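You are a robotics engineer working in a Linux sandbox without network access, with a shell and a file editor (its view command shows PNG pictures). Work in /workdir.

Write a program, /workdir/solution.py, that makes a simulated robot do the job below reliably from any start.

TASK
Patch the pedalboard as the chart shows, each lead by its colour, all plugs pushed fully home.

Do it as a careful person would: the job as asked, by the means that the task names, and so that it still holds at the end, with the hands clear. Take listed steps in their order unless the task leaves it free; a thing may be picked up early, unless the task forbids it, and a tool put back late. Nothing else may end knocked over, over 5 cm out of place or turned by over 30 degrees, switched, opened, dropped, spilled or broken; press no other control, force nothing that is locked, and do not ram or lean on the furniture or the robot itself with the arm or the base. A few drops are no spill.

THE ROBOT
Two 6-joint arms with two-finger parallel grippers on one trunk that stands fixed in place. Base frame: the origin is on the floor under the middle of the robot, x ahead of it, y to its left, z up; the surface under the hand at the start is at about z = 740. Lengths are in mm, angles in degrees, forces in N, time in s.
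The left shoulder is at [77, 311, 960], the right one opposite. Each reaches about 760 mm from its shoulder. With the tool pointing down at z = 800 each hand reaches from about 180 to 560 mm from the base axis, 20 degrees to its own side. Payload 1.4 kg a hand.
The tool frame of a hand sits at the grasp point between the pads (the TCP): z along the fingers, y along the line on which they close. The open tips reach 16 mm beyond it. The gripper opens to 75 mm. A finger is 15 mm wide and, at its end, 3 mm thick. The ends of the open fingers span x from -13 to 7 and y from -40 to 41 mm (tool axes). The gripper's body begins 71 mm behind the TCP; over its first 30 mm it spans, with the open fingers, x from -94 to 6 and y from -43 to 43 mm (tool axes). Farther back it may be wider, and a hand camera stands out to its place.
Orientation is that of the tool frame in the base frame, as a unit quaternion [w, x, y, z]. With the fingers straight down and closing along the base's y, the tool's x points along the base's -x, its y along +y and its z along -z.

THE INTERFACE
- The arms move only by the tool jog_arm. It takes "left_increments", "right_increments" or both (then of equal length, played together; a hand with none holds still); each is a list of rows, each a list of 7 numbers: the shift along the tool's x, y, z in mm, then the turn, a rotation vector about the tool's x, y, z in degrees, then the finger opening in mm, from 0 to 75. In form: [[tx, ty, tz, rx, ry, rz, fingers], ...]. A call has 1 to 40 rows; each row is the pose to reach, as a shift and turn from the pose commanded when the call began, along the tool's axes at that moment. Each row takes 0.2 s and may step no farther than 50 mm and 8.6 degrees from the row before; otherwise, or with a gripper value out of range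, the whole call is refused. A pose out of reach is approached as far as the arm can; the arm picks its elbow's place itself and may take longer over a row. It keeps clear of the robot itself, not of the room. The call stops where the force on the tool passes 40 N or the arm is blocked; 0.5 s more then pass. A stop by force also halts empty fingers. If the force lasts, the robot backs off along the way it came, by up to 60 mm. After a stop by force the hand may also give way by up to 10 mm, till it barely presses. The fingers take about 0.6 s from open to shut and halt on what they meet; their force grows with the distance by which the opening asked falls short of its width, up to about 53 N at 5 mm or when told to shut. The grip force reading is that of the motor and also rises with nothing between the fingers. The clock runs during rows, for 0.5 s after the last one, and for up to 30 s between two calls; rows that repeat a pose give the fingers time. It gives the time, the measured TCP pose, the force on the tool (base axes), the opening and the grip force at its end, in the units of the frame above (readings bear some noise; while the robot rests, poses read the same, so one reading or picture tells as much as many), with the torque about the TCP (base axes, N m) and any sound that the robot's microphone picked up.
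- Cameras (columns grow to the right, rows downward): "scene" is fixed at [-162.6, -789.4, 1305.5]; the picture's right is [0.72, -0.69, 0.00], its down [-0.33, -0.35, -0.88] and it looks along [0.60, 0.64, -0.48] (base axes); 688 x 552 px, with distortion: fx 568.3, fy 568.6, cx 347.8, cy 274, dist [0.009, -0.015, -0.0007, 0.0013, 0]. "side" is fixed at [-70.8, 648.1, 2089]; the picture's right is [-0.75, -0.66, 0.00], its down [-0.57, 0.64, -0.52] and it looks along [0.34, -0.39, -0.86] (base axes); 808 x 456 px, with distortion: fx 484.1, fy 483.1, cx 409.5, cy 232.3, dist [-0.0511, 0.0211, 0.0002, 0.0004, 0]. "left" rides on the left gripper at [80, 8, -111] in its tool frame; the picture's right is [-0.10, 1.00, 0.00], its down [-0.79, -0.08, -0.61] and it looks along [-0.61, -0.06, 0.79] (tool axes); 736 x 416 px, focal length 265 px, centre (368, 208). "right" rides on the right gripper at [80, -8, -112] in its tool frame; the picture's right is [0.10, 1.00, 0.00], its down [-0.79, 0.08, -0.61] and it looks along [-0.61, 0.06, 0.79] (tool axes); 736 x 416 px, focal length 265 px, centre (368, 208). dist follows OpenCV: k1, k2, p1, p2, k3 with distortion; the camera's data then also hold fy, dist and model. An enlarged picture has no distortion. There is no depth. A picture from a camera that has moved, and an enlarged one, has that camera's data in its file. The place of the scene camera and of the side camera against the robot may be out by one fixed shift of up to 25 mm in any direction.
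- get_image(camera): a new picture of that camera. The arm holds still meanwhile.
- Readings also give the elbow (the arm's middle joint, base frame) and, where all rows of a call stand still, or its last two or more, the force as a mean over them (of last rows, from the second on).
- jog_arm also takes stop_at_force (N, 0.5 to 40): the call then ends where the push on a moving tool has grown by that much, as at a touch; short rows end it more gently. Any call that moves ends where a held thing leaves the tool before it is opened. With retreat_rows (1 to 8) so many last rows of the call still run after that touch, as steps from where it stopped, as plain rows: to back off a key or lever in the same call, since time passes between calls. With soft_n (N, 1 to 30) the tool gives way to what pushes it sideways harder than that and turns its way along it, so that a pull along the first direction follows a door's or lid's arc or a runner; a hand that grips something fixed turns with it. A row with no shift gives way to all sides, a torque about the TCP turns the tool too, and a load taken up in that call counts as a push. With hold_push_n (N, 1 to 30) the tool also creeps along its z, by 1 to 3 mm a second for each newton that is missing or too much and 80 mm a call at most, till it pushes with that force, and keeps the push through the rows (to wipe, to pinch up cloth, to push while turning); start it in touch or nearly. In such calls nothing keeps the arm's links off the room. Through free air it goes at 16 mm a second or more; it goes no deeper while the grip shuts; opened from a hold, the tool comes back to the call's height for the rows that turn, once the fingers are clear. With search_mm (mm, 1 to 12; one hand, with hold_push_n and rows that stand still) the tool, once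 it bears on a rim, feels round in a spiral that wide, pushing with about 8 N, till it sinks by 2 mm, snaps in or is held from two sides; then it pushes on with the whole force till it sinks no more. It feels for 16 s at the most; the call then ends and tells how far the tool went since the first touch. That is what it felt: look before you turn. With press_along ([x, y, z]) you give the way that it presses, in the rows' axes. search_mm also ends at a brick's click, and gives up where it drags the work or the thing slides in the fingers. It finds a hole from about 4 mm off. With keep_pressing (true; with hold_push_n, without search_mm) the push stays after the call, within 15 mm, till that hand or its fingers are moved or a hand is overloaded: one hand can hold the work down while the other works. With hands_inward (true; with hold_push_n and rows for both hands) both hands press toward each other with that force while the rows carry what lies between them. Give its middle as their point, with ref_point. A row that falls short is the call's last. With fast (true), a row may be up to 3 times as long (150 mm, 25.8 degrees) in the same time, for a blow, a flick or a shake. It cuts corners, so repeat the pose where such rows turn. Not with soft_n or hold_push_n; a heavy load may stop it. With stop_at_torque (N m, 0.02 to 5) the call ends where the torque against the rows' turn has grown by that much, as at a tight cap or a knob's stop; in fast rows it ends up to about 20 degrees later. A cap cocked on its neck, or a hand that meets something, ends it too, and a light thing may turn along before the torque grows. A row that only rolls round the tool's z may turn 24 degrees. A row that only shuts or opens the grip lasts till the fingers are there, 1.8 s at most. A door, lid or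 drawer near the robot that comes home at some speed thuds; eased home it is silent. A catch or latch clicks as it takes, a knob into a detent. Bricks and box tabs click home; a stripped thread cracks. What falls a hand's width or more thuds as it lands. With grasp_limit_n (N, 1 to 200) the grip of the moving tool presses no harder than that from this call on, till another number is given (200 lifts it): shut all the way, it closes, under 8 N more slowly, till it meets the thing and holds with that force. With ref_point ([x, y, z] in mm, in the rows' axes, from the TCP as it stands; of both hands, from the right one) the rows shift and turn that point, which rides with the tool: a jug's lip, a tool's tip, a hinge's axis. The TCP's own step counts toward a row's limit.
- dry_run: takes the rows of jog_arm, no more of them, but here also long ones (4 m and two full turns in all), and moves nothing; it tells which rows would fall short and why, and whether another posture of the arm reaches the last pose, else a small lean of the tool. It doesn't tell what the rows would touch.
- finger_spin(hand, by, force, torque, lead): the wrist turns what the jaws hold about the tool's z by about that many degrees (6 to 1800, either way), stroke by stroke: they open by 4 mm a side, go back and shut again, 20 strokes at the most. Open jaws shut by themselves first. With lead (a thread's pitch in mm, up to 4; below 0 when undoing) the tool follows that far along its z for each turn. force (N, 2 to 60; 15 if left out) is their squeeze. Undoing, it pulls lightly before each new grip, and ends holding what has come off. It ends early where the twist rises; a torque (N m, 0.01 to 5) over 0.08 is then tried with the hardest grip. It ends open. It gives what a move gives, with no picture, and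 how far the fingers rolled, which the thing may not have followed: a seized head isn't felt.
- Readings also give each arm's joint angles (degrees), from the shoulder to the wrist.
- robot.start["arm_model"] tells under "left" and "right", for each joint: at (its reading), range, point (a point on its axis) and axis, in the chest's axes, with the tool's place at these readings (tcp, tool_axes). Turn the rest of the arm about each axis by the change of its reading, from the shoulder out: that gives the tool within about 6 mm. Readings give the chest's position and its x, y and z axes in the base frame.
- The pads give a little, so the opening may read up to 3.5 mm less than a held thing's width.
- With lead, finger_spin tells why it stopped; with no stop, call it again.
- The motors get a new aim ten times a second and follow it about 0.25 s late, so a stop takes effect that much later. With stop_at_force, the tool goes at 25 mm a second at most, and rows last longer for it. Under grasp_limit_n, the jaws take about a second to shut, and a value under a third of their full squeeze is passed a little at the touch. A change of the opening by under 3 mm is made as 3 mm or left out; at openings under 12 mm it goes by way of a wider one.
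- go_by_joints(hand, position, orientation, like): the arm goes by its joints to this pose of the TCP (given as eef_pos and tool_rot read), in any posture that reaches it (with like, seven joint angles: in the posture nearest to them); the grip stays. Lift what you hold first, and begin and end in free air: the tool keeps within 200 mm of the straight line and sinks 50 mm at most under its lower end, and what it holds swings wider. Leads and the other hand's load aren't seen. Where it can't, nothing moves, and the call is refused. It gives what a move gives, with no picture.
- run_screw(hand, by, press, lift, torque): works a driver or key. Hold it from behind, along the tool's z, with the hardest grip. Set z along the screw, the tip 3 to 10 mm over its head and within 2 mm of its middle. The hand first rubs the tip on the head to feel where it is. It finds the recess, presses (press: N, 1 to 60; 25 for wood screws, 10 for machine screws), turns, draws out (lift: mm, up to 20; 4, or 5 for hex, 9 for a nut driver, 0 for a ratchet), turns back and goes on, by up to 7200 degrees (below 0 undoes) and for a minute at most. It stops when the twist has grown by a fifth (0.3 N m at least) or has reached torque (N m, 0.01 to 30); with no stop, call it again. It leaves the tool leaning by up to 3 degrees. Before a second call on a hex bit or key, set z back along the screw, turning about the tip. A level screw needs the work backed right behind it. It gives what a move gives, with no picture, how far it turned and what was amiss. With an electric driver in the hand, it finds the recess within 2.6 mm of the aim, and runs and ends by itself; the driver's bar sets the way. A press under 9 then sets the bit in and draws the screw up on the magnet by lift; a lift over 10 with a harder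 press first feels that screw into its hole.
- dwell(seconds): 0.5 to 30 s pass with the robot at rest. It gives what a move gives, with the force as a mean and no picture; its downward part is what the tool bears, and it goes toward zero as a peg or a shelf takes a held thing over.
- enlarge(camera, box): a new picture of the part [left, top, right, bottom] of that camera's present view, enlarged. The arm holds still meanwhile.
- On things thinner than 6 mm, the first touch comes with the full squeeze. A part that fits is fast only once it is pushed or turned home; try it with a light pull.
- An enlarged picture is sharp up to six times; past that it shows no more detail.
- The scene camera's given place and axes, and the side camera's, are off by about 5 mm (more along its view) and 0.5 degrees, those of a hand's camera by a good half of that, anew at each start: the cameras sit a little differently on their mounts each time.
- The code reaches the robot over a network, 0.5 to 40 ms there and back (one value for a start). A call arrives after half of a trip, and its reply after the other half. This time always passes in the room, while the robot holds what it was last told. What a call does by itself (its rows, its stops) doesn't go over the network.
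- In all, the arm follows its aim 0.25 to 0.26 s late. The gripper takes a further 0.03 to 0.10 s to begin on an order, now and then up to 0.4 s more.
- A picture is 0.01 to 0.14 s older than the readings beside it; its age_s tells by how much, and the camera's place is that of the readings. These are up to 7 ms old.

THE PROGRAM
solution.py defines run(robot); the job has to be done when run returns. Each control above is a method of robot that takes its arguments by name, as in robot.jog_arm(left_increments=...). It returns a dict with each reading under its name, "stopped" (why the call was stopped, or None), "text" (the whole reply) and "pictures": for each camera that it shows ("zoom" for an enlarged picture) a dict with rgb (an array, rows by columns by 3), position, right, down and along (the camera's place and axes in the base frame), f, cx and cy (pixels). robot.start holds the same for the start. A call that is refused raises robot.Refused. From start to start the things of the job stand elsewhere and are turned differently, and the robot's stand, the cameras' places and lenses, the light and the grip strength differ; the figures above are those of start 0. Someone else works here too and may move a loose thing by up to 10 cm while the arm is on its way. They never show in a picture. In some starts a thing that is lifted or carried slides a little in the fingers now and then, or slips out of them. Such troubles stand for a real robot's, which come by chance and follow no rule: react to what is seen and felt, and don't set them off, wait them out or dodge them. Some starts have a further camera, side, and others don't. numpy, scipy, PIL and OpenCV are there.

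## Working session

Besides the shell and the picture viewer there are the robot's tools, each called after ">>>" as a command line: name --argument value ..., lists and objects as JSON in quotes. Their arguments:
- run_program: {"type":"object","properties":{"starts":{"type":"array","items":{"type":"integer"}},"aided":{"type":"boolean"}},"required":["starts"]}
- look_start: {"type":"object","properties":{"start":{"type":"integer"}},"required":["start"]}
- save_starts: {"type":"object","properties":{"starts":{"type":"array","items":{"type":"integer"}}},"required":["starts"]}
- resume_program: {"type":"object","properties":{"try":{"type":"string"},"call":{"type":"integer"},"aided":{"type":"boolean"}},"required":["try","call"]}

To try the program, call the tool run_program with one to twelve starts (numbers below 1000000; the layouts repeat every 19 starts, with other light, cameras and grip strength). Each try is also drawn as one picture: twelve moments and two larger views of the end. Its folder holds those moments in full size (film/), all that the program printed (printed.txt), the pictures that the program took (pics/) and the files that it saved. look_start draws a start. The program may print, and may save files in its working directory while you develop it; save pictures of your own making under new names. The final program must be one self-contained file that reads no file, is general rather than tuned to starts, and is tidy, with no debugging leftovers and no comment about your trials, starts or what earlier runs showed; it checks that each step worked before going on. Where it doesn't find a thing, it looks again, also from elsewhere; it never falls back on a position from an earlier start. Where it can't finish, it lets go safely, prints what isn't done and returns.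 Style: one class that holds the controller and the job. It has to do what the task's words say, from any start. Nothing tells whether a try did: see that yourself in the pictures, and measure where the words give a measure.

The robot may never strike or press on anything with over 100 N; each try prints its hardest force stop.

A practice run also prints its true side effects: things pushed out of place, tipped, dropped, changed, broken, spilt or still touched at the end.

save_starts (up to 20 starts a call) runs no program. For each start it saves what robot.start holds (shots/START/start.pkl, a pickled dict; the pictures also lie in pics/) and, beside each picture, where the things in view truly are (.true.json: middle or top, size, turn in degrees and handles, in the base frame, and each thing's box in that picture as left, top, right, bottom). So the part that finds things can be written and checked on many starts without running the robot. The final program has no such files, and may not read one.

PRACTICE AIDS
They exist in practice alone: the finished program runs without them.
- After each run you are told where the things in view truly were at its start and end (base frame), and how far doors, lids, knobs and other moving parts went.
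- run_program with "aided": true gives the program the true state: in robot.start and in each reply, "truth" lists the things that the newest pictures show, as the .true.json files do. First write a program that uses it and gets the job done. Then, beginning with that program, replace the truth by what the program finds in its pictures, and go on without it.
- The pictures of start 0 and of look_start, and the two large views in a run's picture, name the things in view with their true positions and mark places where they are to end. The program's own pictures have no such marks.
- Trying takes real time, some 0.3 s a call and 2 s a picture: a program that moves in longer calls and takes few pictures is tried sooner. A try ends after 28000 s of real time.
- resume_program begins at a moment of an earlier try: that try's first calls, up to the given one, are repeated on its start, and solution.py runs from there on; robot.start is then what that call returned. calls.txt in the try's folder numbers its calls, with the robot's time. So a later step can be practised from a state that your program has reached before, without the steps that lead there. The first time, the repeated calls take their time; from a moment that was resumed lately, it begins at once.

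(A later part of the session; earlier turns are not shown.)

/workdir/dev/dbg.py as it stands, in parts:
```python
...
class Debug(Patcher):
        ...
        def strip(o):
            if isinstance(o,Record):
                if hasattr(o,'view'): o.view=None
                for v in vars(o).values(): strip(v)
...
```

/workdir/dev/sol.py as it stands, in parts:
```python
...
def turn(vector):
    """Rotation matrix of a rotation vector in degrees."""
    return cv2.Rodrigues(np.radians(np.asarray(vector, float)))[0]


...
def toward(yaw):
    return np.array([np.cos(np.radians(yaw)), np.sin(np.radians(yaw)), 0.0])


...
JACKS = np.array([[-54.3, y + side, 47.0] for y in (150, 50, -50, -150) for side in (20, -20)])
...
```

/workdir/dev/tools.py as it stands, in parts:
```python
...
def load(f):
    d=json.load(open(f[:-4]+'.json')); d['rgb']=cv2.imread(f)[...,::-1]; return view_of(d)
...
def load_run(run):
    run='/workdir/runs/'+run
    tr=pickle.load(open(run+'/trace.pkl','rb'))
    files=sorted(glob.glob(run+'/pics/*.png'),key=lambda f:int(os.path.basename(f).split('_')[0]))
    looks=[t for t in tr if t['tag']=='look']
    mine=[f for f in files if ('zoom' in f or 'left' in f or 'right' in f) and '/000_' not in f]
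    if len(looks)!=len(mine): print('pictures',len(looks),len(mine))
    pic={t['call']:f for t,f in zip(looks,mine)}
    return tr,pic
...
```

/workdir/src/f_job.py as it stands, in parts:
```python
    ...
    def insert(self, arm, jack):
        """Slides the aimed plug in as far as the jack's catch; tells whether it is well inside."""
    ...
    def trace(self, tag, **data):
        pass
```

>>> run_program --starts '[57,58,59,60,61,62,63,64,65,66]'

```text
start 57: the program ran to its end; ended at 2411 s after 2657 calls; force stops 0; side effects: none; picture: runs/045_start57/film.png
truly, at the start (base frame, mm): red pedal lead middle [406.0, 579.0, 749.0]; red patch plug middle [305.0, 590.0, 749.0], turned 77.0 degrees; red patch plug middle [299.0, 556.0, 747.0], turned 107.0 degrees; yellow pedal lead middle [434.0, -488.0, 743.0]; yellow patch plug middle [333.0, -442.0, 747.0], turned -104.0 degrees; yellow patch plug middle [323.0, -482.0, 747.0], turned -104.0 degrees; green pedal lead middle [519.0, -590.0, 743.0]; green patch plug middle [419.0, -541.0, 747.0], turned -105.0 degrees; green patch plug middle [408.0, -582.0, 747.0], turned -105.0 degrees; blue pedal lead middle [416.0, 491.0, 743.0]; blue patch plug middle [311.0, 454.0, 747.0], turned -60.0 degrees; blue patch plug middle [332.0, 418.0, 747.0], turned -60.0 degrees
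truly, at the end (base frame, mm): red pedal lead middle [311.0, 89.0, 773.0]; red patch plug middle [412.0, 52.0, 787.0], turned -84.0 degrees; red patch plug middle [401.0, 151.0, 787.0], turned -83.0 degrees; yellow pedal lead middle [326.0, -77.0, 767.0]; yellow patch plug middle [435.0, -146.0, 787.0], turned 96.0 degrees; yellow patch plug middle [417.0, 12.0, 787.0], turned 97.0 degrees; green pedal lead middle [329.0, -126.0, 768.0]; green patch plug middle [440.0, -186.0, 787.0], turned 96.0 degrees; green patch plug middle [424.0, -47.0, 787.0], turned 97.0 degrees; blue pedal lead middle [345.0, 5.0, 773.0]; blue patch plug middle [406.0, 111.0, 787.0], turned 97.0 degrees; blue patch plug middle [428.0, -87.0, 787.0], turned 96.0 degrees
All four leads are patched and their plugs are home.

start 58: the program ran to its end; ended at 1679 s after 1943 calls; force stops 0; side effects: none; picture: runs/045_start58/film.png
truly, at the start (base frame, mm): red pedal lead middle [572.0, 430.0, 745.0]; red patch plug middle [464.0, 465.0, 747.0], turned -98.0 degrees; red patch plug middle [463.0, 422.0, 747.0], turned -98.0 degrees; yellow pedal lead middle [592.0, -513.0, 744.0]; yellow patch plug middle [481.0, -527.0, 747.0], turned -72.0 degrees; yellow patch plug middle [494.0, -568.0, 747.0], turned -72.0 degrees; green pedal lead middle [468.0, -517.0, 743.0]; green patch plug middle [361.0, -545.0, 747.0], turned -65.0 degrees; green patch plug middle [379.0, -583.0, 747.0], turned -65.0 degrees; blue pedal lead middle [566.0, 368.0, 746.0]; blue patch plug middle [459.0, 355.0, 747.0], turned -71.0 degrees; blue patch plug middle [467.0, 312.0, 747.0], turned -69.0 degrees
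truly, at the end (base frame, mm): red pedal lead middle [380.0, 24.0, 769.0]; red patch plug middle [470.0, 13.0, 787.0], turned 92.0 degrees; red patch plug middle [466.0, 112.0, 787.0], turned -87.0 degrees; yellow pedal lead middle [373.0, -109.0, 778.0]; yellow patch plug middle [472.0, -27.0, 787.0], turned -87.0 degrees; yellow patch plug middle [478.0, -187.0, 787.0], turned -88.0 degrees; green pedal lead middle [373.0, -158.0, 773.0]; green patch plug middle [480.0, -227.0, 787.0], turned 92.0 degrees; green patch plug middle [474.0, -87.0, 787.0], turned 93.0 degrees; blue pedal lead middle [401.0, -28.0, 783.0]; blue patch plug middle [468.0, 73.0, 787.0], turned -87.0 degrees; blue patch plug middle [476.0, -127.0, 787.0], turned -88.0 degrees
truly, parts that move: teal box left front ear turns from 90 (shut) to 0 (open) degrees: -0 at the start, -0 to -0 on the way, -0 at the end; teal box front wall turns from 90 (shut) to 0 (open) degrees: -0 at the start, -0 to -0 on the way, -0 at the end; teal box right side turns from 90 (shut) to 0 (open) degrees: 0 at the start, 0 to 0 on the way, 0 at the end; teal box wall top turns from 90 (shut) to 0 (open) degrees: -0 at the start, -0 to -0 on the way, -0 at the end; teal box inner wall turns from 90 (shut) to 0 (open) degrees: 0 at the start, 0 to 0 on the way, 0 at the end; teal box right front ear turns from 90 (shut) to 0 (open) degrees: -0 at the start, -0 to -0 on the way, -0 at the end
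All four leads are patched and their plugs are home.

start 59: the program ran to its end; ended at 1747 s after 2087 calls; force stops 0; side effects: none; picture: runs/045_start59/film.png
truly, at the start (base frame, mm): red pedal lead middle [378.0, 569.0, 743.0]; red patch plug middle [275.0, 529.0, 747.0], turned -58.0 degrees; red patch plug middle [297.0, 493.0, 747.0], turned -58.0 degrees; yellow pedal lead middle [454.0, -501.0, 743.0]; yellow patch plug middle [364.0, -434.0, 747.0], turned -116.0 degrees; yellow patch plug middle [347.0, -472.0, 747.0], turned -116.0 degrees; green pedal lead middle [520.0, -572.0, 745.0]; green patch plug middle [411.0, -554.0, 747.0], turned -91.0 degrees; green patch plug middle [410.0, -592.0, 747.0], turned -89.0 degrees; blue pedal lead middle [587.0, 494.0, 743.0]; blue patch plug middle [479.0, 468.0, 747.0], turned -66.0 degrees; blue patch plug middle [497.0, 430.0, 747.0], turned -66.0 degrees; pedalboard middle [447.0, -43.0, 789.0], turned -105.0 degrees; patching work board middle [432.0, -39.0, 751.0], turned -105.0 degrees
truly, at the end (base frame, mm): red pedal lead middle [327.0, 113.0, 765.0]; red patch plug middle [415.0, 39.0, 787.0], turned 75.0 degrees; red patch plug middle [441.0, 135.0, 787.0], turned 75.0 degrees; yellow pedal lead middle [287.0, -49.0, 764.0]; yellow patch plug middle [362.0, -154.0, 787.0], turned 74.0 degrees; yellow patch plug middle [404.0, 0.0, 787.0], turned 75.0 degrees; green pedal lead middle [273.0, -95.0, 766.0]; green patch plug middle [351.0, -192.0, 787.0], turned 74.0 degrees; green patch plug middle [388.0, -58.0, 787.0], turned 75.0 degrees; blue pedal lead middle [358.0, 21.0, 775.0]; blue patch plug middle [378.0, -96.0, 787.0], turned 72.0 degrees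; blue patch plug middle [430.0, 97.0, 787.0], turned 75.0 degrees
truly, parts that move: teal box inner wall turns from 90 (shut) to 0 (open) degrees: 0 at the start, 0 to 0 on the way, 0 at the end; teal box front wall turns from 90 (shut) to 0 (open) degrees: -0 at the start, -0 to -0 on the way, -0 at the end; teal box right front ear turns from 90 (shut) to 0 (open) degrees: -0 at the start, -0 to -0 on the way, -0 at the end; teal box right side turns from 90 (shut) to 0 (open) degrees: 0 at the start, 0 to 0 on the way, 0 at the end
All four leads are patched and their plugs are home.

start 60: the program ran to its end; ended at 1367 s after 1639 calls; force stops 0; side effects: none; picture: runs/045_start60/film.png
truly, at the start (base frame, mm): red pedal lead middle [526.0, 519.0, 744.0]; red patch plug middle [422.0, 558.0, 747.0], turned -100.0 degrees; red patch plug middle [415.0, 517.0, 748.0], turned -100.0 degrees; yellow pedal lead middle [600.0, -340.0, 743.0]; yellow patch plug middle [490.0, -355.0, 747.0], turned -71.0 degrees; yellow patch plug middle [503.0, -395.0, 747.0], turned -71.0 degrees; green pedal lead middle [387.0, -512.0, 743.0]; green patch plug middle [286.0, -468.0, 747.0], turned -102.0 degrees; green patch plug middle [276.0, -509.0, 747.0], turned -103.0 degrees; blue pedal lead middle [406.0, 495.0, 743.0]; blue patch plug middle [299.0, 465.0, 747.0], turned -64.0 degrees; blue patch plug middle [318.0, 428.0, 747.0], turned -64.0 degrees; pedalboard middle [478.0, -53.0, 789.0], turned -86.0 degrees; patching work board middle [463.0, -54.0, 751.0], turned -86.0 degrees
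truly, at the end (base frame, mm): red pedal lead middle [314.0, 54.0, 765.0]; red patch plug middle [421.0, 13.0, 787.0], turned 93.0 degrees; red patch plug middle [415.0, 113.0, 787.0], turned 94.0 degrees; yellow pedal lead middle [329.0, -111.0, 765.0]; yellow patch plug middle [434.0, -186.0, 787.0], turned 93.0 degrees; yellow patch plug middle [424.0, -27.0, 787.0], turned 94.0 degrees; green pedal lead middle [330.0, -161.0, 767.0]; green patch plug middle [437.0, -226.0, 787.0], turned 93.0 degrees; green patch plug middle [428.0, -87.0, 787.0], turned 94.0 degrees; blue pedal lead middle [332.0, -34.0, 766.0]; blue patch plug middle [430.0, -126.0, 787.0], turned 93.0 degrees; blue patch plug middle [418.0, 73.0, 787.0], turned 94.0 degrees
truly, parts that move: teal box back wall turns from 90 (shut) to 0 (open) degrees: -0 at the start, -0 to -0 on the way, -0 at the end; teal box inner wall turns from 90 (shut) to 0 (open) degrees: 0 at the start, 0 to 0 on the way, 0 at the end; teal box front wall turns from 90 (shut) to 0 (open) degrees: -0 at the start, -0 to -0 on the way, -0 at the end; teal box right front ear turns from 90 (shut) to 0 (open) degrees: -0 at the start, -0 to -0 on the way, -0 at the end; teal box right side turns from 90 (shut) to 0 (open) degrees: 0 at the start, 0 to 0 on the way, 0 at the end
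All four leads are patched and their plugs are home.

start 61: the program ran to its end; ended at 1847 s after 2205 calls; force stops 0; side effects: none; picture: runs/045_start61/film.png
truly, at the start (base frame, mm): red pedal lead middle [510.0, 527.0, 743.0]; red patch plug middle [400.0, 544.0, 747.0], turned -88.0 degrees; red patch plug middle [402.0, 502.0, 747.0], turned -88.0 degrees; yellow pedal lead middle [537.0, -414.0, 743.0]; yellow patch plug middle [428.0, -434.0, 747.0], turned -69.0 degrees; yellow patch plug middle [443.0, -473.0, 747.0], turned -69.0 degrees; green pedal lead middle [617.0, -590.0, 743.0]; green patch plug middle [519.0, -536.0, 747.0], turned -108.0 degrees; green patch plug middle [507.0, -576.0, 747.0], turned -108.0 degrees; blue pedal lead middle [631.0, 428.0, 743.0]; blue patch plug middle [526.0, 463.0, 747.0], turned -98.0 degrees; blue patch plug middle [520.0, 422.0, 747.0], turned -98.0 degrees; pedalboard middle [530.0, -45.0, 789.0], turned -105.0 degrees; patching work board middle [516.0, -41.0, 751.0], turned -105.0 degrees
truly, at the end (base frame, mm): red pedal lead middle [419.0, 110.0, 767.0]; red patch plug middle [523.0, 132.0, 787.0], turned 76.0 degrees; red patch plug middle [497.0, 36.0, 787.0], turned 76.0 degrees; yellow pedal lead middle [370.0, -53.0, 764.0]; yellow patch plug middle [446.0, -157.0, 787.0], turned 75.0 degrees; yellow patch plug middle [487.0, -3.0, 787.0], turned 76.0 degrees; green pedal lead middle [356.0, -99.0, 766.0]; green patch plug middle [435.0, -196.0, 787.0], turned 75.0 degrees; green patch plug middle [471.0, -61.0, 787.0], turned 75.0 degrees; blue pedal lead middle [421.0, 16.0, 775.0]; blue patch plug middle [513.0, 94.0, 787.0], turned -105.0 degrees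; blue patch plug middle [461.0, -99.0, 787.0], turned 75.0 degrees
truly, parts that move: teal box right side turns from 90 (shut) to 0 (open) degrees: 0 at the start, 0 to 0 on the way, 0 at the end
All four leads are patched and their plugs are home.

start 62: the program ran to its end; ended at 1464 s after 1787 calls; force stops 0; side effects: none; picture: runs/045_start62/film.png
truly, at the start (base frame, mm): red pedal lead middle [394.0, 434.0, 743.0]; red patch plug middle [310.0, 507.0, 747.0], turned -120.0 degrees; red patch plug middle [289.0, 471.0, 747.0], turned -120.0 degrees; yellow pedal lead middle [601.0, -411.0, 743.0]; yellow patch plug middle [497.0, -371.0, 747.0], turned -100.0 degrees; yellow patch plug middle [490.0, -412.0, 747.0], turned -100.0 degrees; green pedal lead middle [436.0, -496.0, 743.0]; green patch plug middle [330.0, -462.0, 747.0], turned -97.0 degrees; green patch plug middle [325.0, -503.0, 747.0], turned -97.0 degrees; blue pedal lead middle [640.0, 505.0, 743.0]; blue patch plug middle [533.0, 474.0, 747.0], turned -63.0 degrees; blue patch plug middle [552.0, 436.0, 747.0], turned -63.0 degrees
truly, at the end (base frame, mm): red pedal lead middle [296.0, 110.0, 765.0]; red patch plug middle [393.0, 48.0, 787.0], turned 82.0 degrees; red patch plug middle [407.0, 146.0, 787.0], turned 82.0 degrees; yellow pedal lead middle [277.0, -58.0, 764.0]; yellow patch plug middle [364.0, -150.0, 787.0], turned 82.0 degrees; yellow patch plug middle [387.0, 8.0, 787.0], turned 82.0 degrees; green pedal lead middle [268.0, -104.0, 765.0]; green patch plug middle [359.0, -190.0, 787.0], turned 82.0 degrees; green patch plug middle [378.0, -52.0, 787.0], turned 82.0 degrees; blue pedal lead middle [299.0, 27.0, 763.0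]; blue patch plug middle [373.0, -91.0, 787.0], turned 82.0 degrees; blue patch plug middle [401.0, 107.0, 787.0], turned 82.0 degrees
All four leads are patched and their plugs are home.

start 63: the program ran to its end; ended at 2547 s after 2839 calls; force stops 0; side effects: none; picture: runs/045_start63/film.png
truly, at the start (base frame, mm): red pedal lead middle [538.0, 536.0, 744.0]; red patch plug middle [429.0, 556.0, 747.0], turned -89.0 degrees; red patch plug middle [428.0, 513.0, 747.0], turned -89.0 degrees; yellow pedal lead middle [543.0, -519.0, 743.0]; yellow patch plug middle [452.0, -453.0, 747.0], turned -116.0 degrees; yellow patch plug middle [435.0, -491.0, 747.0], turned -115.0 degrees; green pedal lead middle [577.0, -556.0, 745.0]; green patch plug middle [469.0, -537.0, 747.0], turned -91.0 degrees; green patch plug middle [467.0, -580.0, 747.0], turned -87.0 degrees; blue pedal lead middle [409.0, 492.0, 743.0]; blue patch plug middle [303.0, 458.0, 747.0], turned -62.0 degrees; blue patch plug middle [323.0, 421.0, 747.0], turned -62.0 degrees; pedalboard middle [479.0, 48.0, 789.0], turned -102.0 degrees; patching work board middle [464.0, 51.0, 751.0], turned -102.0 degrees
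truly, at the end (base frame, mm): red pedal lead middle [369.0, 195.0, 765.0]; red patch plug middle [461.0, 126.0, 787.0], turned 78.0 degrees; red patch plug middle [482.0, 224.0, 787.0], turned 78.0 degrees; yellow pedal lead middle [412.0, 40.0, 791.0]; yellow patch plug middle [419.0, -69.0, 787.0], turned 77.0 degrees; yellow patch plug middle [448.0, 88.0, 787.0], turned 78.0 degrees; green pedal lead middle [385.0, 9.0, 794.0]; green patch plug middle [411.0, -108.0, 787.0], turned 77.0 degrees; green patch plug middle [440.0, 29.0, 787.0], turned 78.0 degrees; blue pedal lead middle [362.0, 107.0, 766.0]; blue patch plug middle [432.0, -10.0, 787.0], turned 77.0 degrees; blue patch plug middle [474.0, 185.0, 787.0], turned 78.0 degrees
Not done: the yellow plug is not home in tuner out.

start 64: the program ran to its end; ended at 1826 s after 2190 calls; force stops 0; side effects: none; picture: runs/045_start64/film.png
truly, at the start (base frame, mm): red pedal lead middle [643.0, 625.0, 743.0]; red patch plug middle [538.0, 662.0, 747.0], turned -99.0 degrees; red patch plug middle [532.0, 620.0, 747.0], turned -99.0 degrees; yellow pedal lead middle [679.0, -311.0, 743.0]; yellow patch plug middle [574.0, -275.0, 747.0], turned -98.0 degrees; yellow patch plug middle [568.0, -316.0, 747.0], turned -98.0 degrees; green pedal lead middle [553.0, -369.0, 743.0]; green patch plug middle [442.0, -366.0, 747.0], turned -81.0 degrees; green patch plug middle [449.0, -407.0, 747.0], turned -81.0 degrees; blue pedal lead middle [557.0, 576.0, 743.0]; blue patch plug middle [445.0, 592.0, 747.0], turned -81.0 degrees; blue patch plug middle [452.0, 551.0, 747.0], turned -81.0 degrees
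truly, at the end (base frame, mm): red pedal lead middle [385.0, 279.0, 765.0]; red patch plug middle [477.0, 211.0, 787.0], turned 78.0 degrees; red patch plug middle [498.0, 308.0, 787.0], turned 78.0 degrees; yellow pedal lead middle [350.0, 111.0, 775.0]; yellow patch plug middle [434.0, 15.0, 787.0], turned 77.0 degrees; yellow patch plug middle [468.0, 171.0, 787.0], turned 78.0 degrees; green pedal lead middle [353.0, 59.0, 783.0]; green patch plug middle [426.0, -24.0, 787.0], turned -103.0 degrees; green patch plug middle [456.0, 112.0, 787.0], turned -102.0 degrees; blue pedal lead middle [379.0, 193.0, 764.0]; blue patch plug middle [447.0, 74.0, 787.0], turned 77.0 degrees; blue patch plug middle [489.0, 269.0, 787.0], turned 78.0 degrees
All four leads are patched and their plugs are home.

start 65: the program ran to its end; ended at 1515 s after 1792 calls; force stops 0; side effects: none; picture: runs/045_start65/film.png
truly, at the start (base frame, mm): red pedal lead middle [591.0, 554.0, 743.0]; red patch plug middle [493.0, 607.0, 747.0], turned -107.0 degrees; red patch plug middle [480.0, 567.0, 747.0], turned -107.0 degrees; yellow pedal lead middle [612.0, -329.0, 743.0]; yellow patch plug middle [508.0, -289.0, 747.0], turned -100.0 degrees; yellow patch plug middle [500.0, -330.0, 747.0], turned -100.0 degrees; green pedal lead middle [491.0, -431.0, 743.0]; green patch plug middle [380.0, -442.0, 747.0], turned -73.0 degrees; green patch plug middle [393.0, -482.0, 747.0], turned -73.0 degrees; blue pedal lead middle [452.0, 461.0, 743.0]; blue patch plug middle [355.0, 514.0, 747.0], turned -108.0 degrees; blue patch plug middle [342.0, 475.0, 747.0], turned -108.0 degrees
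truly, at the end (base frame, mm): red pedal lead middle [291.0, 111.0, 765.0]; red patch plug middle [396.0, 64.0, 787.0], turned 91.0 degrees; red patch plug middle [394.0, 164.0, 787.0], turned 91.0 degrees; yellow pedal lead middle [298.0, -57.0, 764.0]; yellow patch plug middle [398.0, -135.0, 787.0], turned 91.0 degrees; yellow patch plug middle [396.0, 24.0, 787.0], turned 91.0 degrees; green pedal lead middle [295.0, -105.0, 768.0]; green patch plug middle [399.0, -175.0, 787.0], turned 90.0 degrees; green patch plug middle [397.0, -36.0, 787.0], turned 91.0 degrees; blue pedal lead middle [307.0, 33.0, 766.0]; blue patch plug middle [397.0, -76.0, 787.0], turned 91.0 degrees; blue patch plug middle [395.0, 124.0, 787.0], turned 91.0 degrees
All four leads are patched and their plugs are home.

start 66: the program ran to its end; ended at 1704 s after 2085 calls; force stops 0; side effects: none; picture: runs/045_start66/film.png
truly, at the start (base frame, mm): red pedal lead middle [407.0, 406.0, 743.0]; red patch plug middle [297.0, 392.0, 747.0], turned -72.0 degrees; red patch plug middle [310.0, 352.0, 747.0], turned -72.0 degrees; yellow pedal lead middle [421.0, -446.0, 743.0]; yellow patch plug middle [319.0, -491.0, 747.0], turned -55.0 degrees; yellow patch plug middle [343.0, -525.0, 747.0], turned -55.0 degrees; green pedal lead middle [541.0, -568.0, 743.0]; green patch plug middle [430.0, -578.0, 747.0], turned -74.0 degrees; green patch plug middle [442.0, -618.0, 747.0], turned -74.0 degrees; blue pedal lead middle [599.0, 395.0, 743.0]; blue patch plug middle [488.0, 390.0, 747.0], turned -77.0 degrees; blue patch plug middle [498.0, 349.0, 747.0], turned -77.0 degrees; pedalboard middle [462.0, -53.0, 789.0], turned -81.0 degrees; patching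 work board middle [447.0, -55.0, 751.0], turned -81.0 degrees
truly, at the end (base frame, mm): red pedal lead middle [291.0, 49.0, 773.0]; red patch plug middle [384.0, 107.0, 787.0], turned 101.0 degrees; red patch plug middle [400.0, 9.0, 787.0], turned 99.0 degrees; yellow pedal lead middle [316.0, -122.0, 775.0]; yellow patch plug middle [430.0, -189.0, 787.0], turned 98.0 degrees; yellow patch plug middle [406.0, -31.0, 787.0], turned 99.0 degrees; green pedal lead middle [322.0, -171.0, 775.0]; green patch plug middle [436.0, -229.0, 787.0], turned 99.0 degrees; green patch plug middle [415.0, -90.0, 787.0], turned 99.0 degrees; blue pedal lead middle [315.0, -46.0, 774.0]; blue patch plug middle [391.0, 68.0, 787.0], turned 98.0 degrees; blue patch plug middle [421.0, -130.0, 787.0], turned 99.0 degrees
truly, parts that move: teal box right side turns from 90 (shut) to 0 (open) degrees: 0 at the start, 0 to 0 on the way, 0 at the end; teal box back wall turns from 90 (shut) to 0 (open) degrees: -0 at the start, -0 to -0 on the way, -0 at the end; teal box right back ear turns from 90 (shut) to 0 (open) degrees: 0 at the start, 0 to 0 on the way, 0 at the end
All four leads are patched and their plugs are home.
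```

```bash
cd /workdir; cat > tmp/ver.py <<'E'
import sys,numpy as np
for line in sys.stdin:
    if not line.strip(): continue
    s,*v=line.split(); P=np.array(v,float).reshape(8,2); col='rryyggbb'
    o=np.argsort(-P[:,1]); P=P[o]; order=''.join(col[i] for i in o)
    c=P.mean(0); u=np.linalg.svd(P-c)[2][0]; u*=np.sign(u[1]); n=np.array([u[1],-u[0]])
    print(s,order=='rbrygbyg',((P-c)@u).round(),((P-c)@n).round(1))
E
python3 tmp/ver.py <<'E'
57 412 52 401 151 435 -146 417 12 440 -186 424 -47 406 111 428 -87
58 470 13 466 112 472 -27 478 -187 480 -227 474 -87 468 73 476 -127
59 415 39 441 135 362 -154 404 0 351 -192 388 -58 378 -96 430 97
60 421 13 415 113 434 -186 424 -27 437 -226 428 -87 430 -126 418 73
61 523 132 497 36 446 -157 487 -3 435 -196 471 -61 513 94 461 -99
62 393 48 407 146 364 -150 387 8 359 -190 378 -52 373 -91 401 107
63 461 126 482 224 419 -69 448 88 411 -108 440 29 432 -10 474 185
64 477 211 498 308 434 15 468 171 426 -24 456 112 447 74 489 269
65 396 64 394 164 398 -135 396 24 399 -175 397 -36 397 -76 395 124
66 384 107 400 9 430 -189 406 -31 436 -229 415 -90 391 68 421 -130
E
cat tmp/sheet.py
```

```text
57 True [ 170.  129.   70.   30.  -30.  -70. -129. -170.] [-0.   0.4 -0.4  0.   0.2 -0.3 -0.1  0.3]
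58 True [ 169.  130.   70.   30.  -30.  -70. -130. -170.] [-0.2  0.3 -0.2  0.2 -0.2  0.2 -0.2  0.1]
59 True [ 170.  130.   70.   30.  -30.  -70. -130. -169.] [ 0.1 -0.5  0.4  0.  -0.1  0.3  0.2 -0.4]
60 True [ 170.  130.   70.   30.  -30.  -69. -130. -170.] [-0.   0.4 -0.4  0.   0.2 -0.3 -0.1  0.3]
61 True [ 170.  130.   70.   30.  -30.  -70. -130. -170.] [ 0.   0.2 -0.3  0.2 -0.3 -0.1  0.4 -0.1]
62 True [ 169.  130.   70.   30.  -31.  -70. -130. -170.] [ 0.2 -0.2  0.2 -0.  -0.4  0.2 -0.3  0.4]
63 True [ 170.  130.   70.   30.  -30.  -70. -130. -170.] [ 0.7  1.   0.6 -4.2  0.3  0.6  0.2  0.5]
64 True [ 170.  130.   71.   30.  -31.  -70. -130. -170.] [ 0.1 -0.4  0.2 -0.2  0.6 -0.1 -0.3  0.1]
65 True [ 170.  130.   70.   30.  -30.  -70. -129. -169.] [-0.3  0.2  0.4 -0.1  0.1 -0.4 -0.2  0.3]
66 True [ 170.  130.   70.   30.  -30.  -70. -130. -170.] [-0.7  0.3  0.3  0.2  0.1 -0.  -0.1 -0.2]
"""sheet.py run t0 t1 [n] [kind]: contact sheet of a clean run's pictures between two robot times."""
import sys,glob,re,cv2,numpy as np
run,t0,t1=sys.argv[1],float(sys.argv[2]),float(sys.argv[3]); n=int(sys.argv[4]) if len(sys.argv)>4 else 12
kind=sys.argv[5] if len(sys.argv)>5 else 'all'
calls=[l.split() for l in open(f'runs/{run}/calls.txt')]
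pc=[(int(c[0]),float(c[1])) for c in calls if c[3] in('get_image','enlarge')]
fs=sorted(glob.glob(f'runs/{run}/pics/*.png'),key=lambda f:int(f.split('/')[-1].split('_')[0]))
fs=[f for f in fs if int(f.split('/')[-1].split('_')[0])>0]
print(len(pc),len(fs))
fs=fs[len(fs)-len(pc):]
sel=[(c,t,f) for (c,t),f in zip(pc,fs) if t0<=t<=t1 and (kind=='all' or (kind=='zoom')==('zoom' in f))]
print(len(sel),[(c,int(t)) for c,t,f in sel])
sel=[sel[i] for i in sorted(set(np.linspace(0,len(sel)-1,n).round().astype(int)))]
W=420 if n>6 else 640; cols=3 if n>6 else 2; ims=[]
for c,t,f in sel:
    im=cv2.resize(cv2.imread(f),(W,W*416//736),interpolation=cv2.INTER_AREA); cv2.putText(im,f'{c} {t:.0f}s {f.split("_")[-1][:-4]}',(4,16),0,.5,(0,0,255),2); ims.append(im)
while len(ims)%cols: ims.append(ims[0]*0)
cv2.imwrite('tmp/v.jpg',np.vstack([np.hstack(ims[i:i+cols]) for i in range(0,len(ims),cols)]))
```

View /workdir/runs/045_start63/film.png

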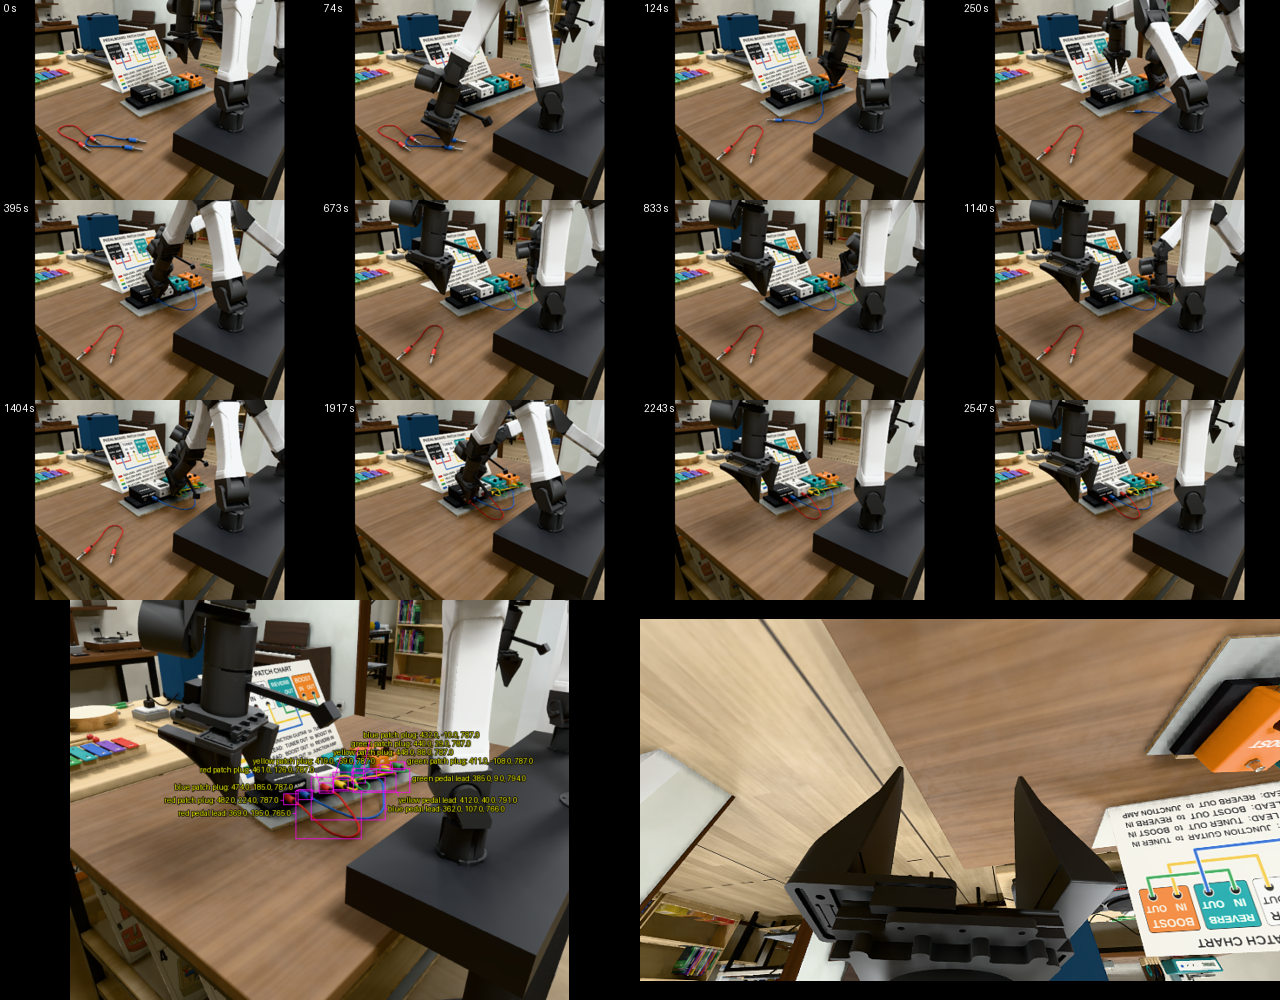

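```bash
cd /workdir; python3 tmp/sheet.py 045_start63 2100 2547 12 zoom | cut -c1-900
```

```text
318 318
25 [(2459, 2137), (2471, 2149), (2535, 2221), (2544, 2231), (2545, 2231), (2550, 2234), (2551, 2234), (2556, 2237), (2557, 2237), (2566, 2249), (2567, 2249), (2576, 2261), (2652, 2340), (2661, 2351), (2730, 2426), (2740, 2439), (2801, 2510), (2810, 2521), (2811, 2521), (2816, 2524), (2817, 2524), (2822, 2527), (2823, 2527), (2832, 2539), (2833, 2539)]
```

View /workdir/tmp/v.jpg

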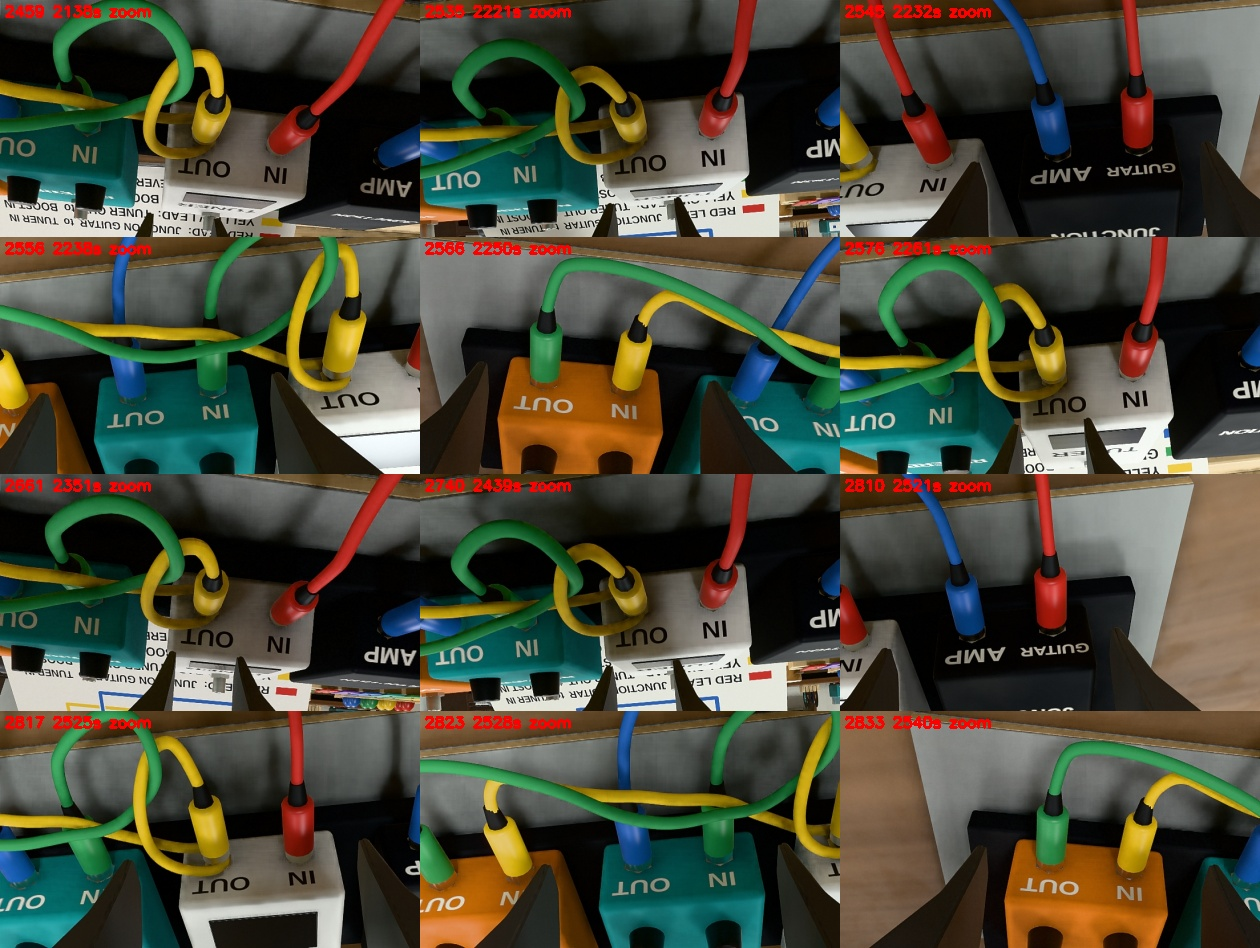

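```bash
cd /workdir; python3 tmp/sheet.py 045_start63 440 1000 21 wide | cut -c1-700
```

```text
318 318
25 [(664, 518), (670, 520), (727, 560), (737, 565), (744, 569), (754, 574), (786, 597), (813, 635), (822, 644), (879, 683), (889, 689), (902, 696), (906, 697), (930, 723), (957, 741), (965, 749), (972, 752), (987, 763), (1024, 825), (1032, 832), (1039, 836), (1051, 845), (1074, 876), (1083, 888), (1191, 969)]
```

View /workdir/tmp/v.jpg

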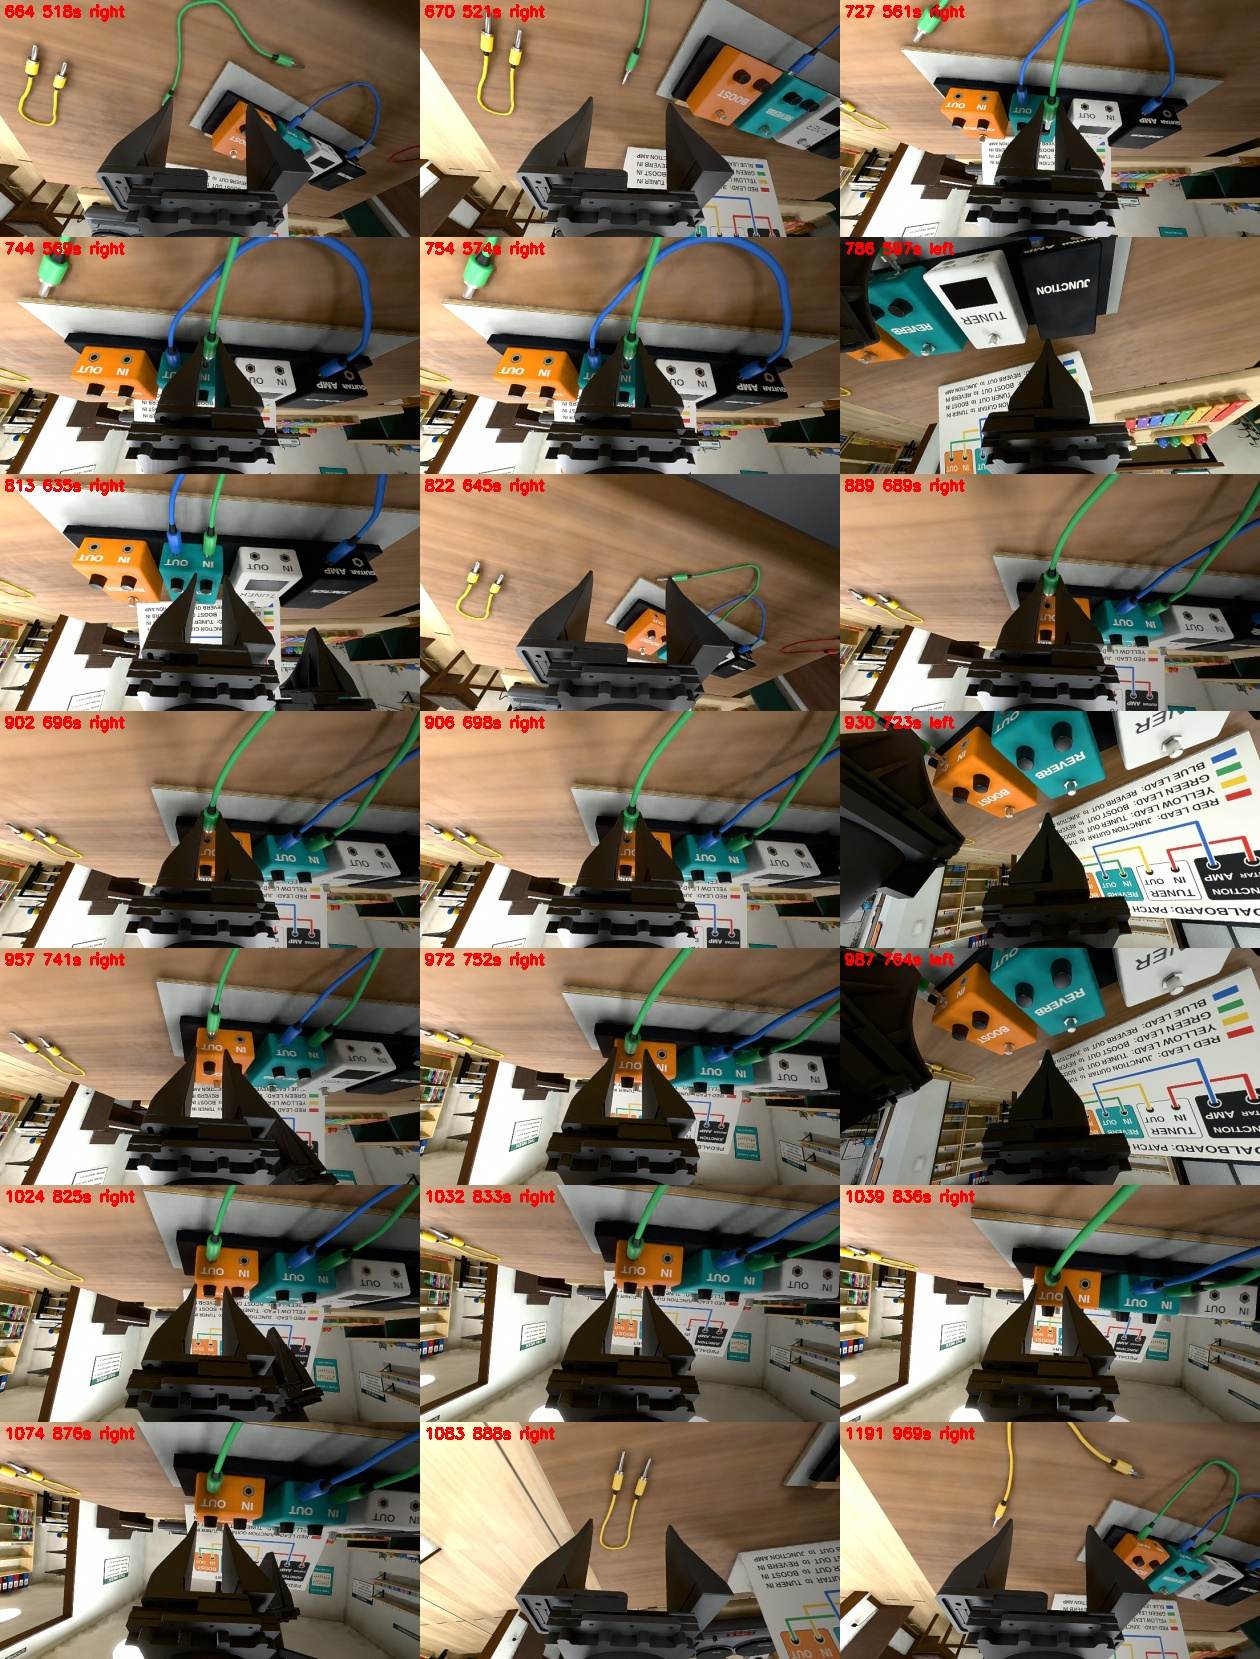

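```bash
cd /workdir; python3 tmp/sheet.py 045_start63 965 1480 21 wide | cut -c1-700
```

```text
318 318
29 [(1191, 969), (1253, 1011), (1263, 1016), (1276, 1023), (1286, 1029), (1315, 1055), (1342, 1093), (1351, 1104), (1363, 1117), (1372, 1129), (1394, 1149), (1448, 1190), (1466, 1201), (1479, 1208), (1489, 1213), (1499, 1219), (1516, 1234), (1529, 1241), (1552, 1259), (1561, 1263), (1593, 1301), (1642, 1360), (1650, 1368), (1663, 1375), (1683, 1389), (1730, 1450), (1739, 1460), (1752, 1468), (1768, 1479)]
```

View /workdir/tmp/v.jpg

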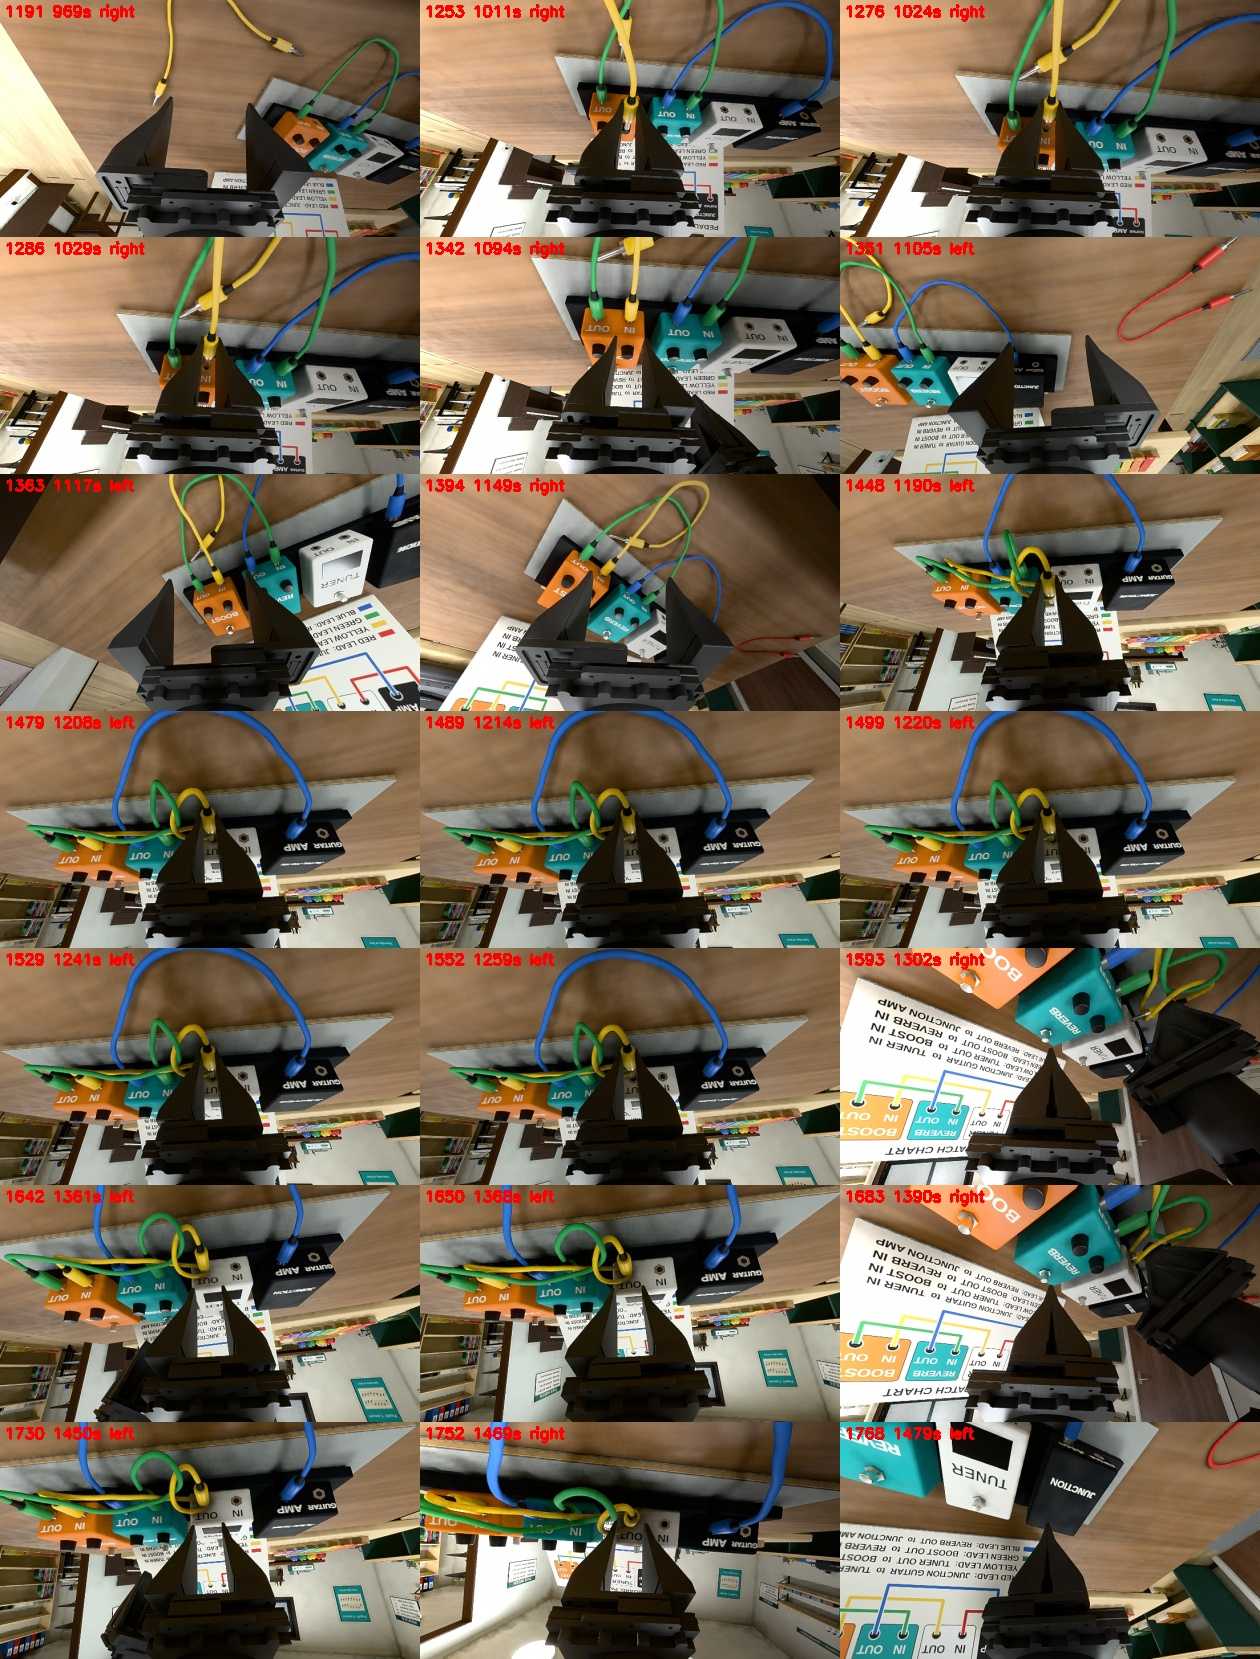

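```bash
cd /workdir; cat > tmp/fp2.py <<'E'
import sys; sys.path.insert(0,'dev')
from tools import *
CH={'red':(0,2),'yellow':(3,6),'green':(4,7),'blue':(1,5)}
rows=[]
for r in sorted(glob.glob('runs/03[4-9]_*')+glob.glob('runs/042_*')+sum((glob.glob('runs/'+a) for a in sys.argv[1:]),[])):
    if not os.path.exists(r+'/trace.pkl') or r.endswith('042_start55'): continue
    tr=pickle.load(open(r+'/trace.pkl','rb')); loc=None; cur=None
    if not any(t['tag']=='chart' for t in tr): continue
    for t in tr:
        x,y,z,yaw=t['state'][-4:]; R=turn([0,0,yaw]); ob=lambda p:(p-[x,y,z])@R
        if t['tag']=='examine' and 'place' in t: ex=t
        if t['tag']=='located':
            if cur is not None and t['colour']==cur['c']:
                if len(t['plugs'])==1 and 'after' not in cur: cur['after']=(ob(t['plugs'][0][0])-JACKS[cur['j']])[:2].round(); cur['ayaw']=t['plugs'][0][1]
                cur['n']+=1
            loc=t
        if t['tag']=='plan' and len(loc['plugs'])==2:
            cur=dict(r=r[5:].replace('_start','_'),c=t['colour'],j=t['jack'],h=t['hand'][0],n=0,plugs=loc['plugs'],by=y); 
        if t['tag']=='picked' and cur is not None and 'away' not in cur:
            ps=sorted(cur['plugs'],key=lambda p:np.linalg.norm(p[0]-ex['place'])); j=cur['j']
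            boot=np.array([JACKS[j,0]-41.8,JACKS[j,1],7]); cur['away']=np.linalg.norm(ob(ps[1][0])-boot); cur['mine']=np.linalg.norm(ob(ps[0][0])-boot)
            curl=np.sign(np.cross(toward(ps[0][1]),ps[1][0]-ps[0][0])[2]); cur['mis']=curl*(JACKS[sum(CH[cur['c']])-j,1]-JACKS[j,1])<0
            rows.append(cur)
print(len(rows))
for c in sorted(rows,key=lambda c:c['away']):
    if c['away']<260 or c['mis'] or c['n']>2: print(c['r'],c['c'][0],c['h'],'j%d'%c['j'],'by %d'%c['by'],'away %d mine %d'%(c['away'],c['mine']),'MIS' if c['mis'] else '','n',c['n'],c.get('after'),c.get('ayaw'))
print(np.percentile([c['away'] for c in rows],[5,25,50,75]))
E
python3 tmp/fp2.py
```

```text
122
042_48 b r j5 by -130 away 53 mine 224  n 1 [-74.  82.] 71
042_41 b l j1 by -44 away 61 mine 137  n 1 [-81. -67.] -77
035_28 b l j1 by -49 away 73 mine 191 MIS n 1 None None
035_2 b l j1 by -31 away 82 mine 120  n 1 [-81. 143.] 34
034_2 b l j1 by -31 away 100 mine 120  n 1 [-70. 113.] 24
034_2 g r j7 by -31 away 126 mine 267  n 11 [-116.  -59.] -154
034_8 b l j1 by -6 away 126 mine 111  n 1 [ -4. 141.] 4
035_28 r l j0 by -48 away 138 mine 107  n 1 [-155.  246.] 123
034_4 r l j0 by -58 away 143 mine 193  n 1 [-145.  -76.] -134
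034_6 y r j6 by 39 away 143 mine 314  n 1 [-91.  27.] -50
035_10 b l j1 by -127 away 145 mine 82  n 2 [-175.   83.] 105
034_5 b l j1 by -25 away 165 mine 75  n 1 [-83. 136.] 38
034_1 b r j5 by -51 away 177 mine 264  n 1 [-133.   88.] 100
042_51 g r j4 by 71 away 188 mine 361  n 1 [-135.  -58.] -61
034_16 b l j1 by -19 away 190 mine 52  n 1 [-112.  129.] 71
034_4 b r j5 by -52 away 216 mine 299  n 2 [-135.   85.] 86
035_8 y r j6 by -7 away 218 mine 66  n 2 [-178. -180.] -92
035_13 y r j6 by 70 away 219 mine 93  n 2 [-131. -176.] -62
035_13 g r j7 by 71 away 224 mine 170  n 2 [-258. -108.] -110
042_53 g r j4 by -145 away 250 mine 182  n 1 [-143. -160.] -72
034_13 r l j2 by 70 away 280 mine 418  n 11 [-80.  67.] 90
035_5 b l j5 by -24 away 306 mine 269  n 3 [-65.  43.] 101
042_50 b r j1 by -113 away 325 mine 186  n 3 [-133. -115.] -93
035_35 b l j1 by -23 away 375 mine 236  n 7 [-48. 120.] 32
034_8 r l j2 by -7 away 378 mine 518  n 12 [-184.   84.] 141
034_8 r l j2 by -7 away 562 mine 520 MIS n 2 None None
[127.45 316.95 341.74 402.17]
```

```bash
cd /workdir; python3 tmp/sheet.py 045_start63 1110 1192 12 all | cut -c1-700
```

```text
318 318
14 [(1358, 1111), (1363, 1117), (1364, 1117), (1372, 1129), (1378, 1134), (1382, 1136), (1394, 1149), (1395, 1149), (1404, 1161), (1408, 1163), (1416, 1167), (1417, 1167), (1448, 1190), (1449, 1190)]
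```

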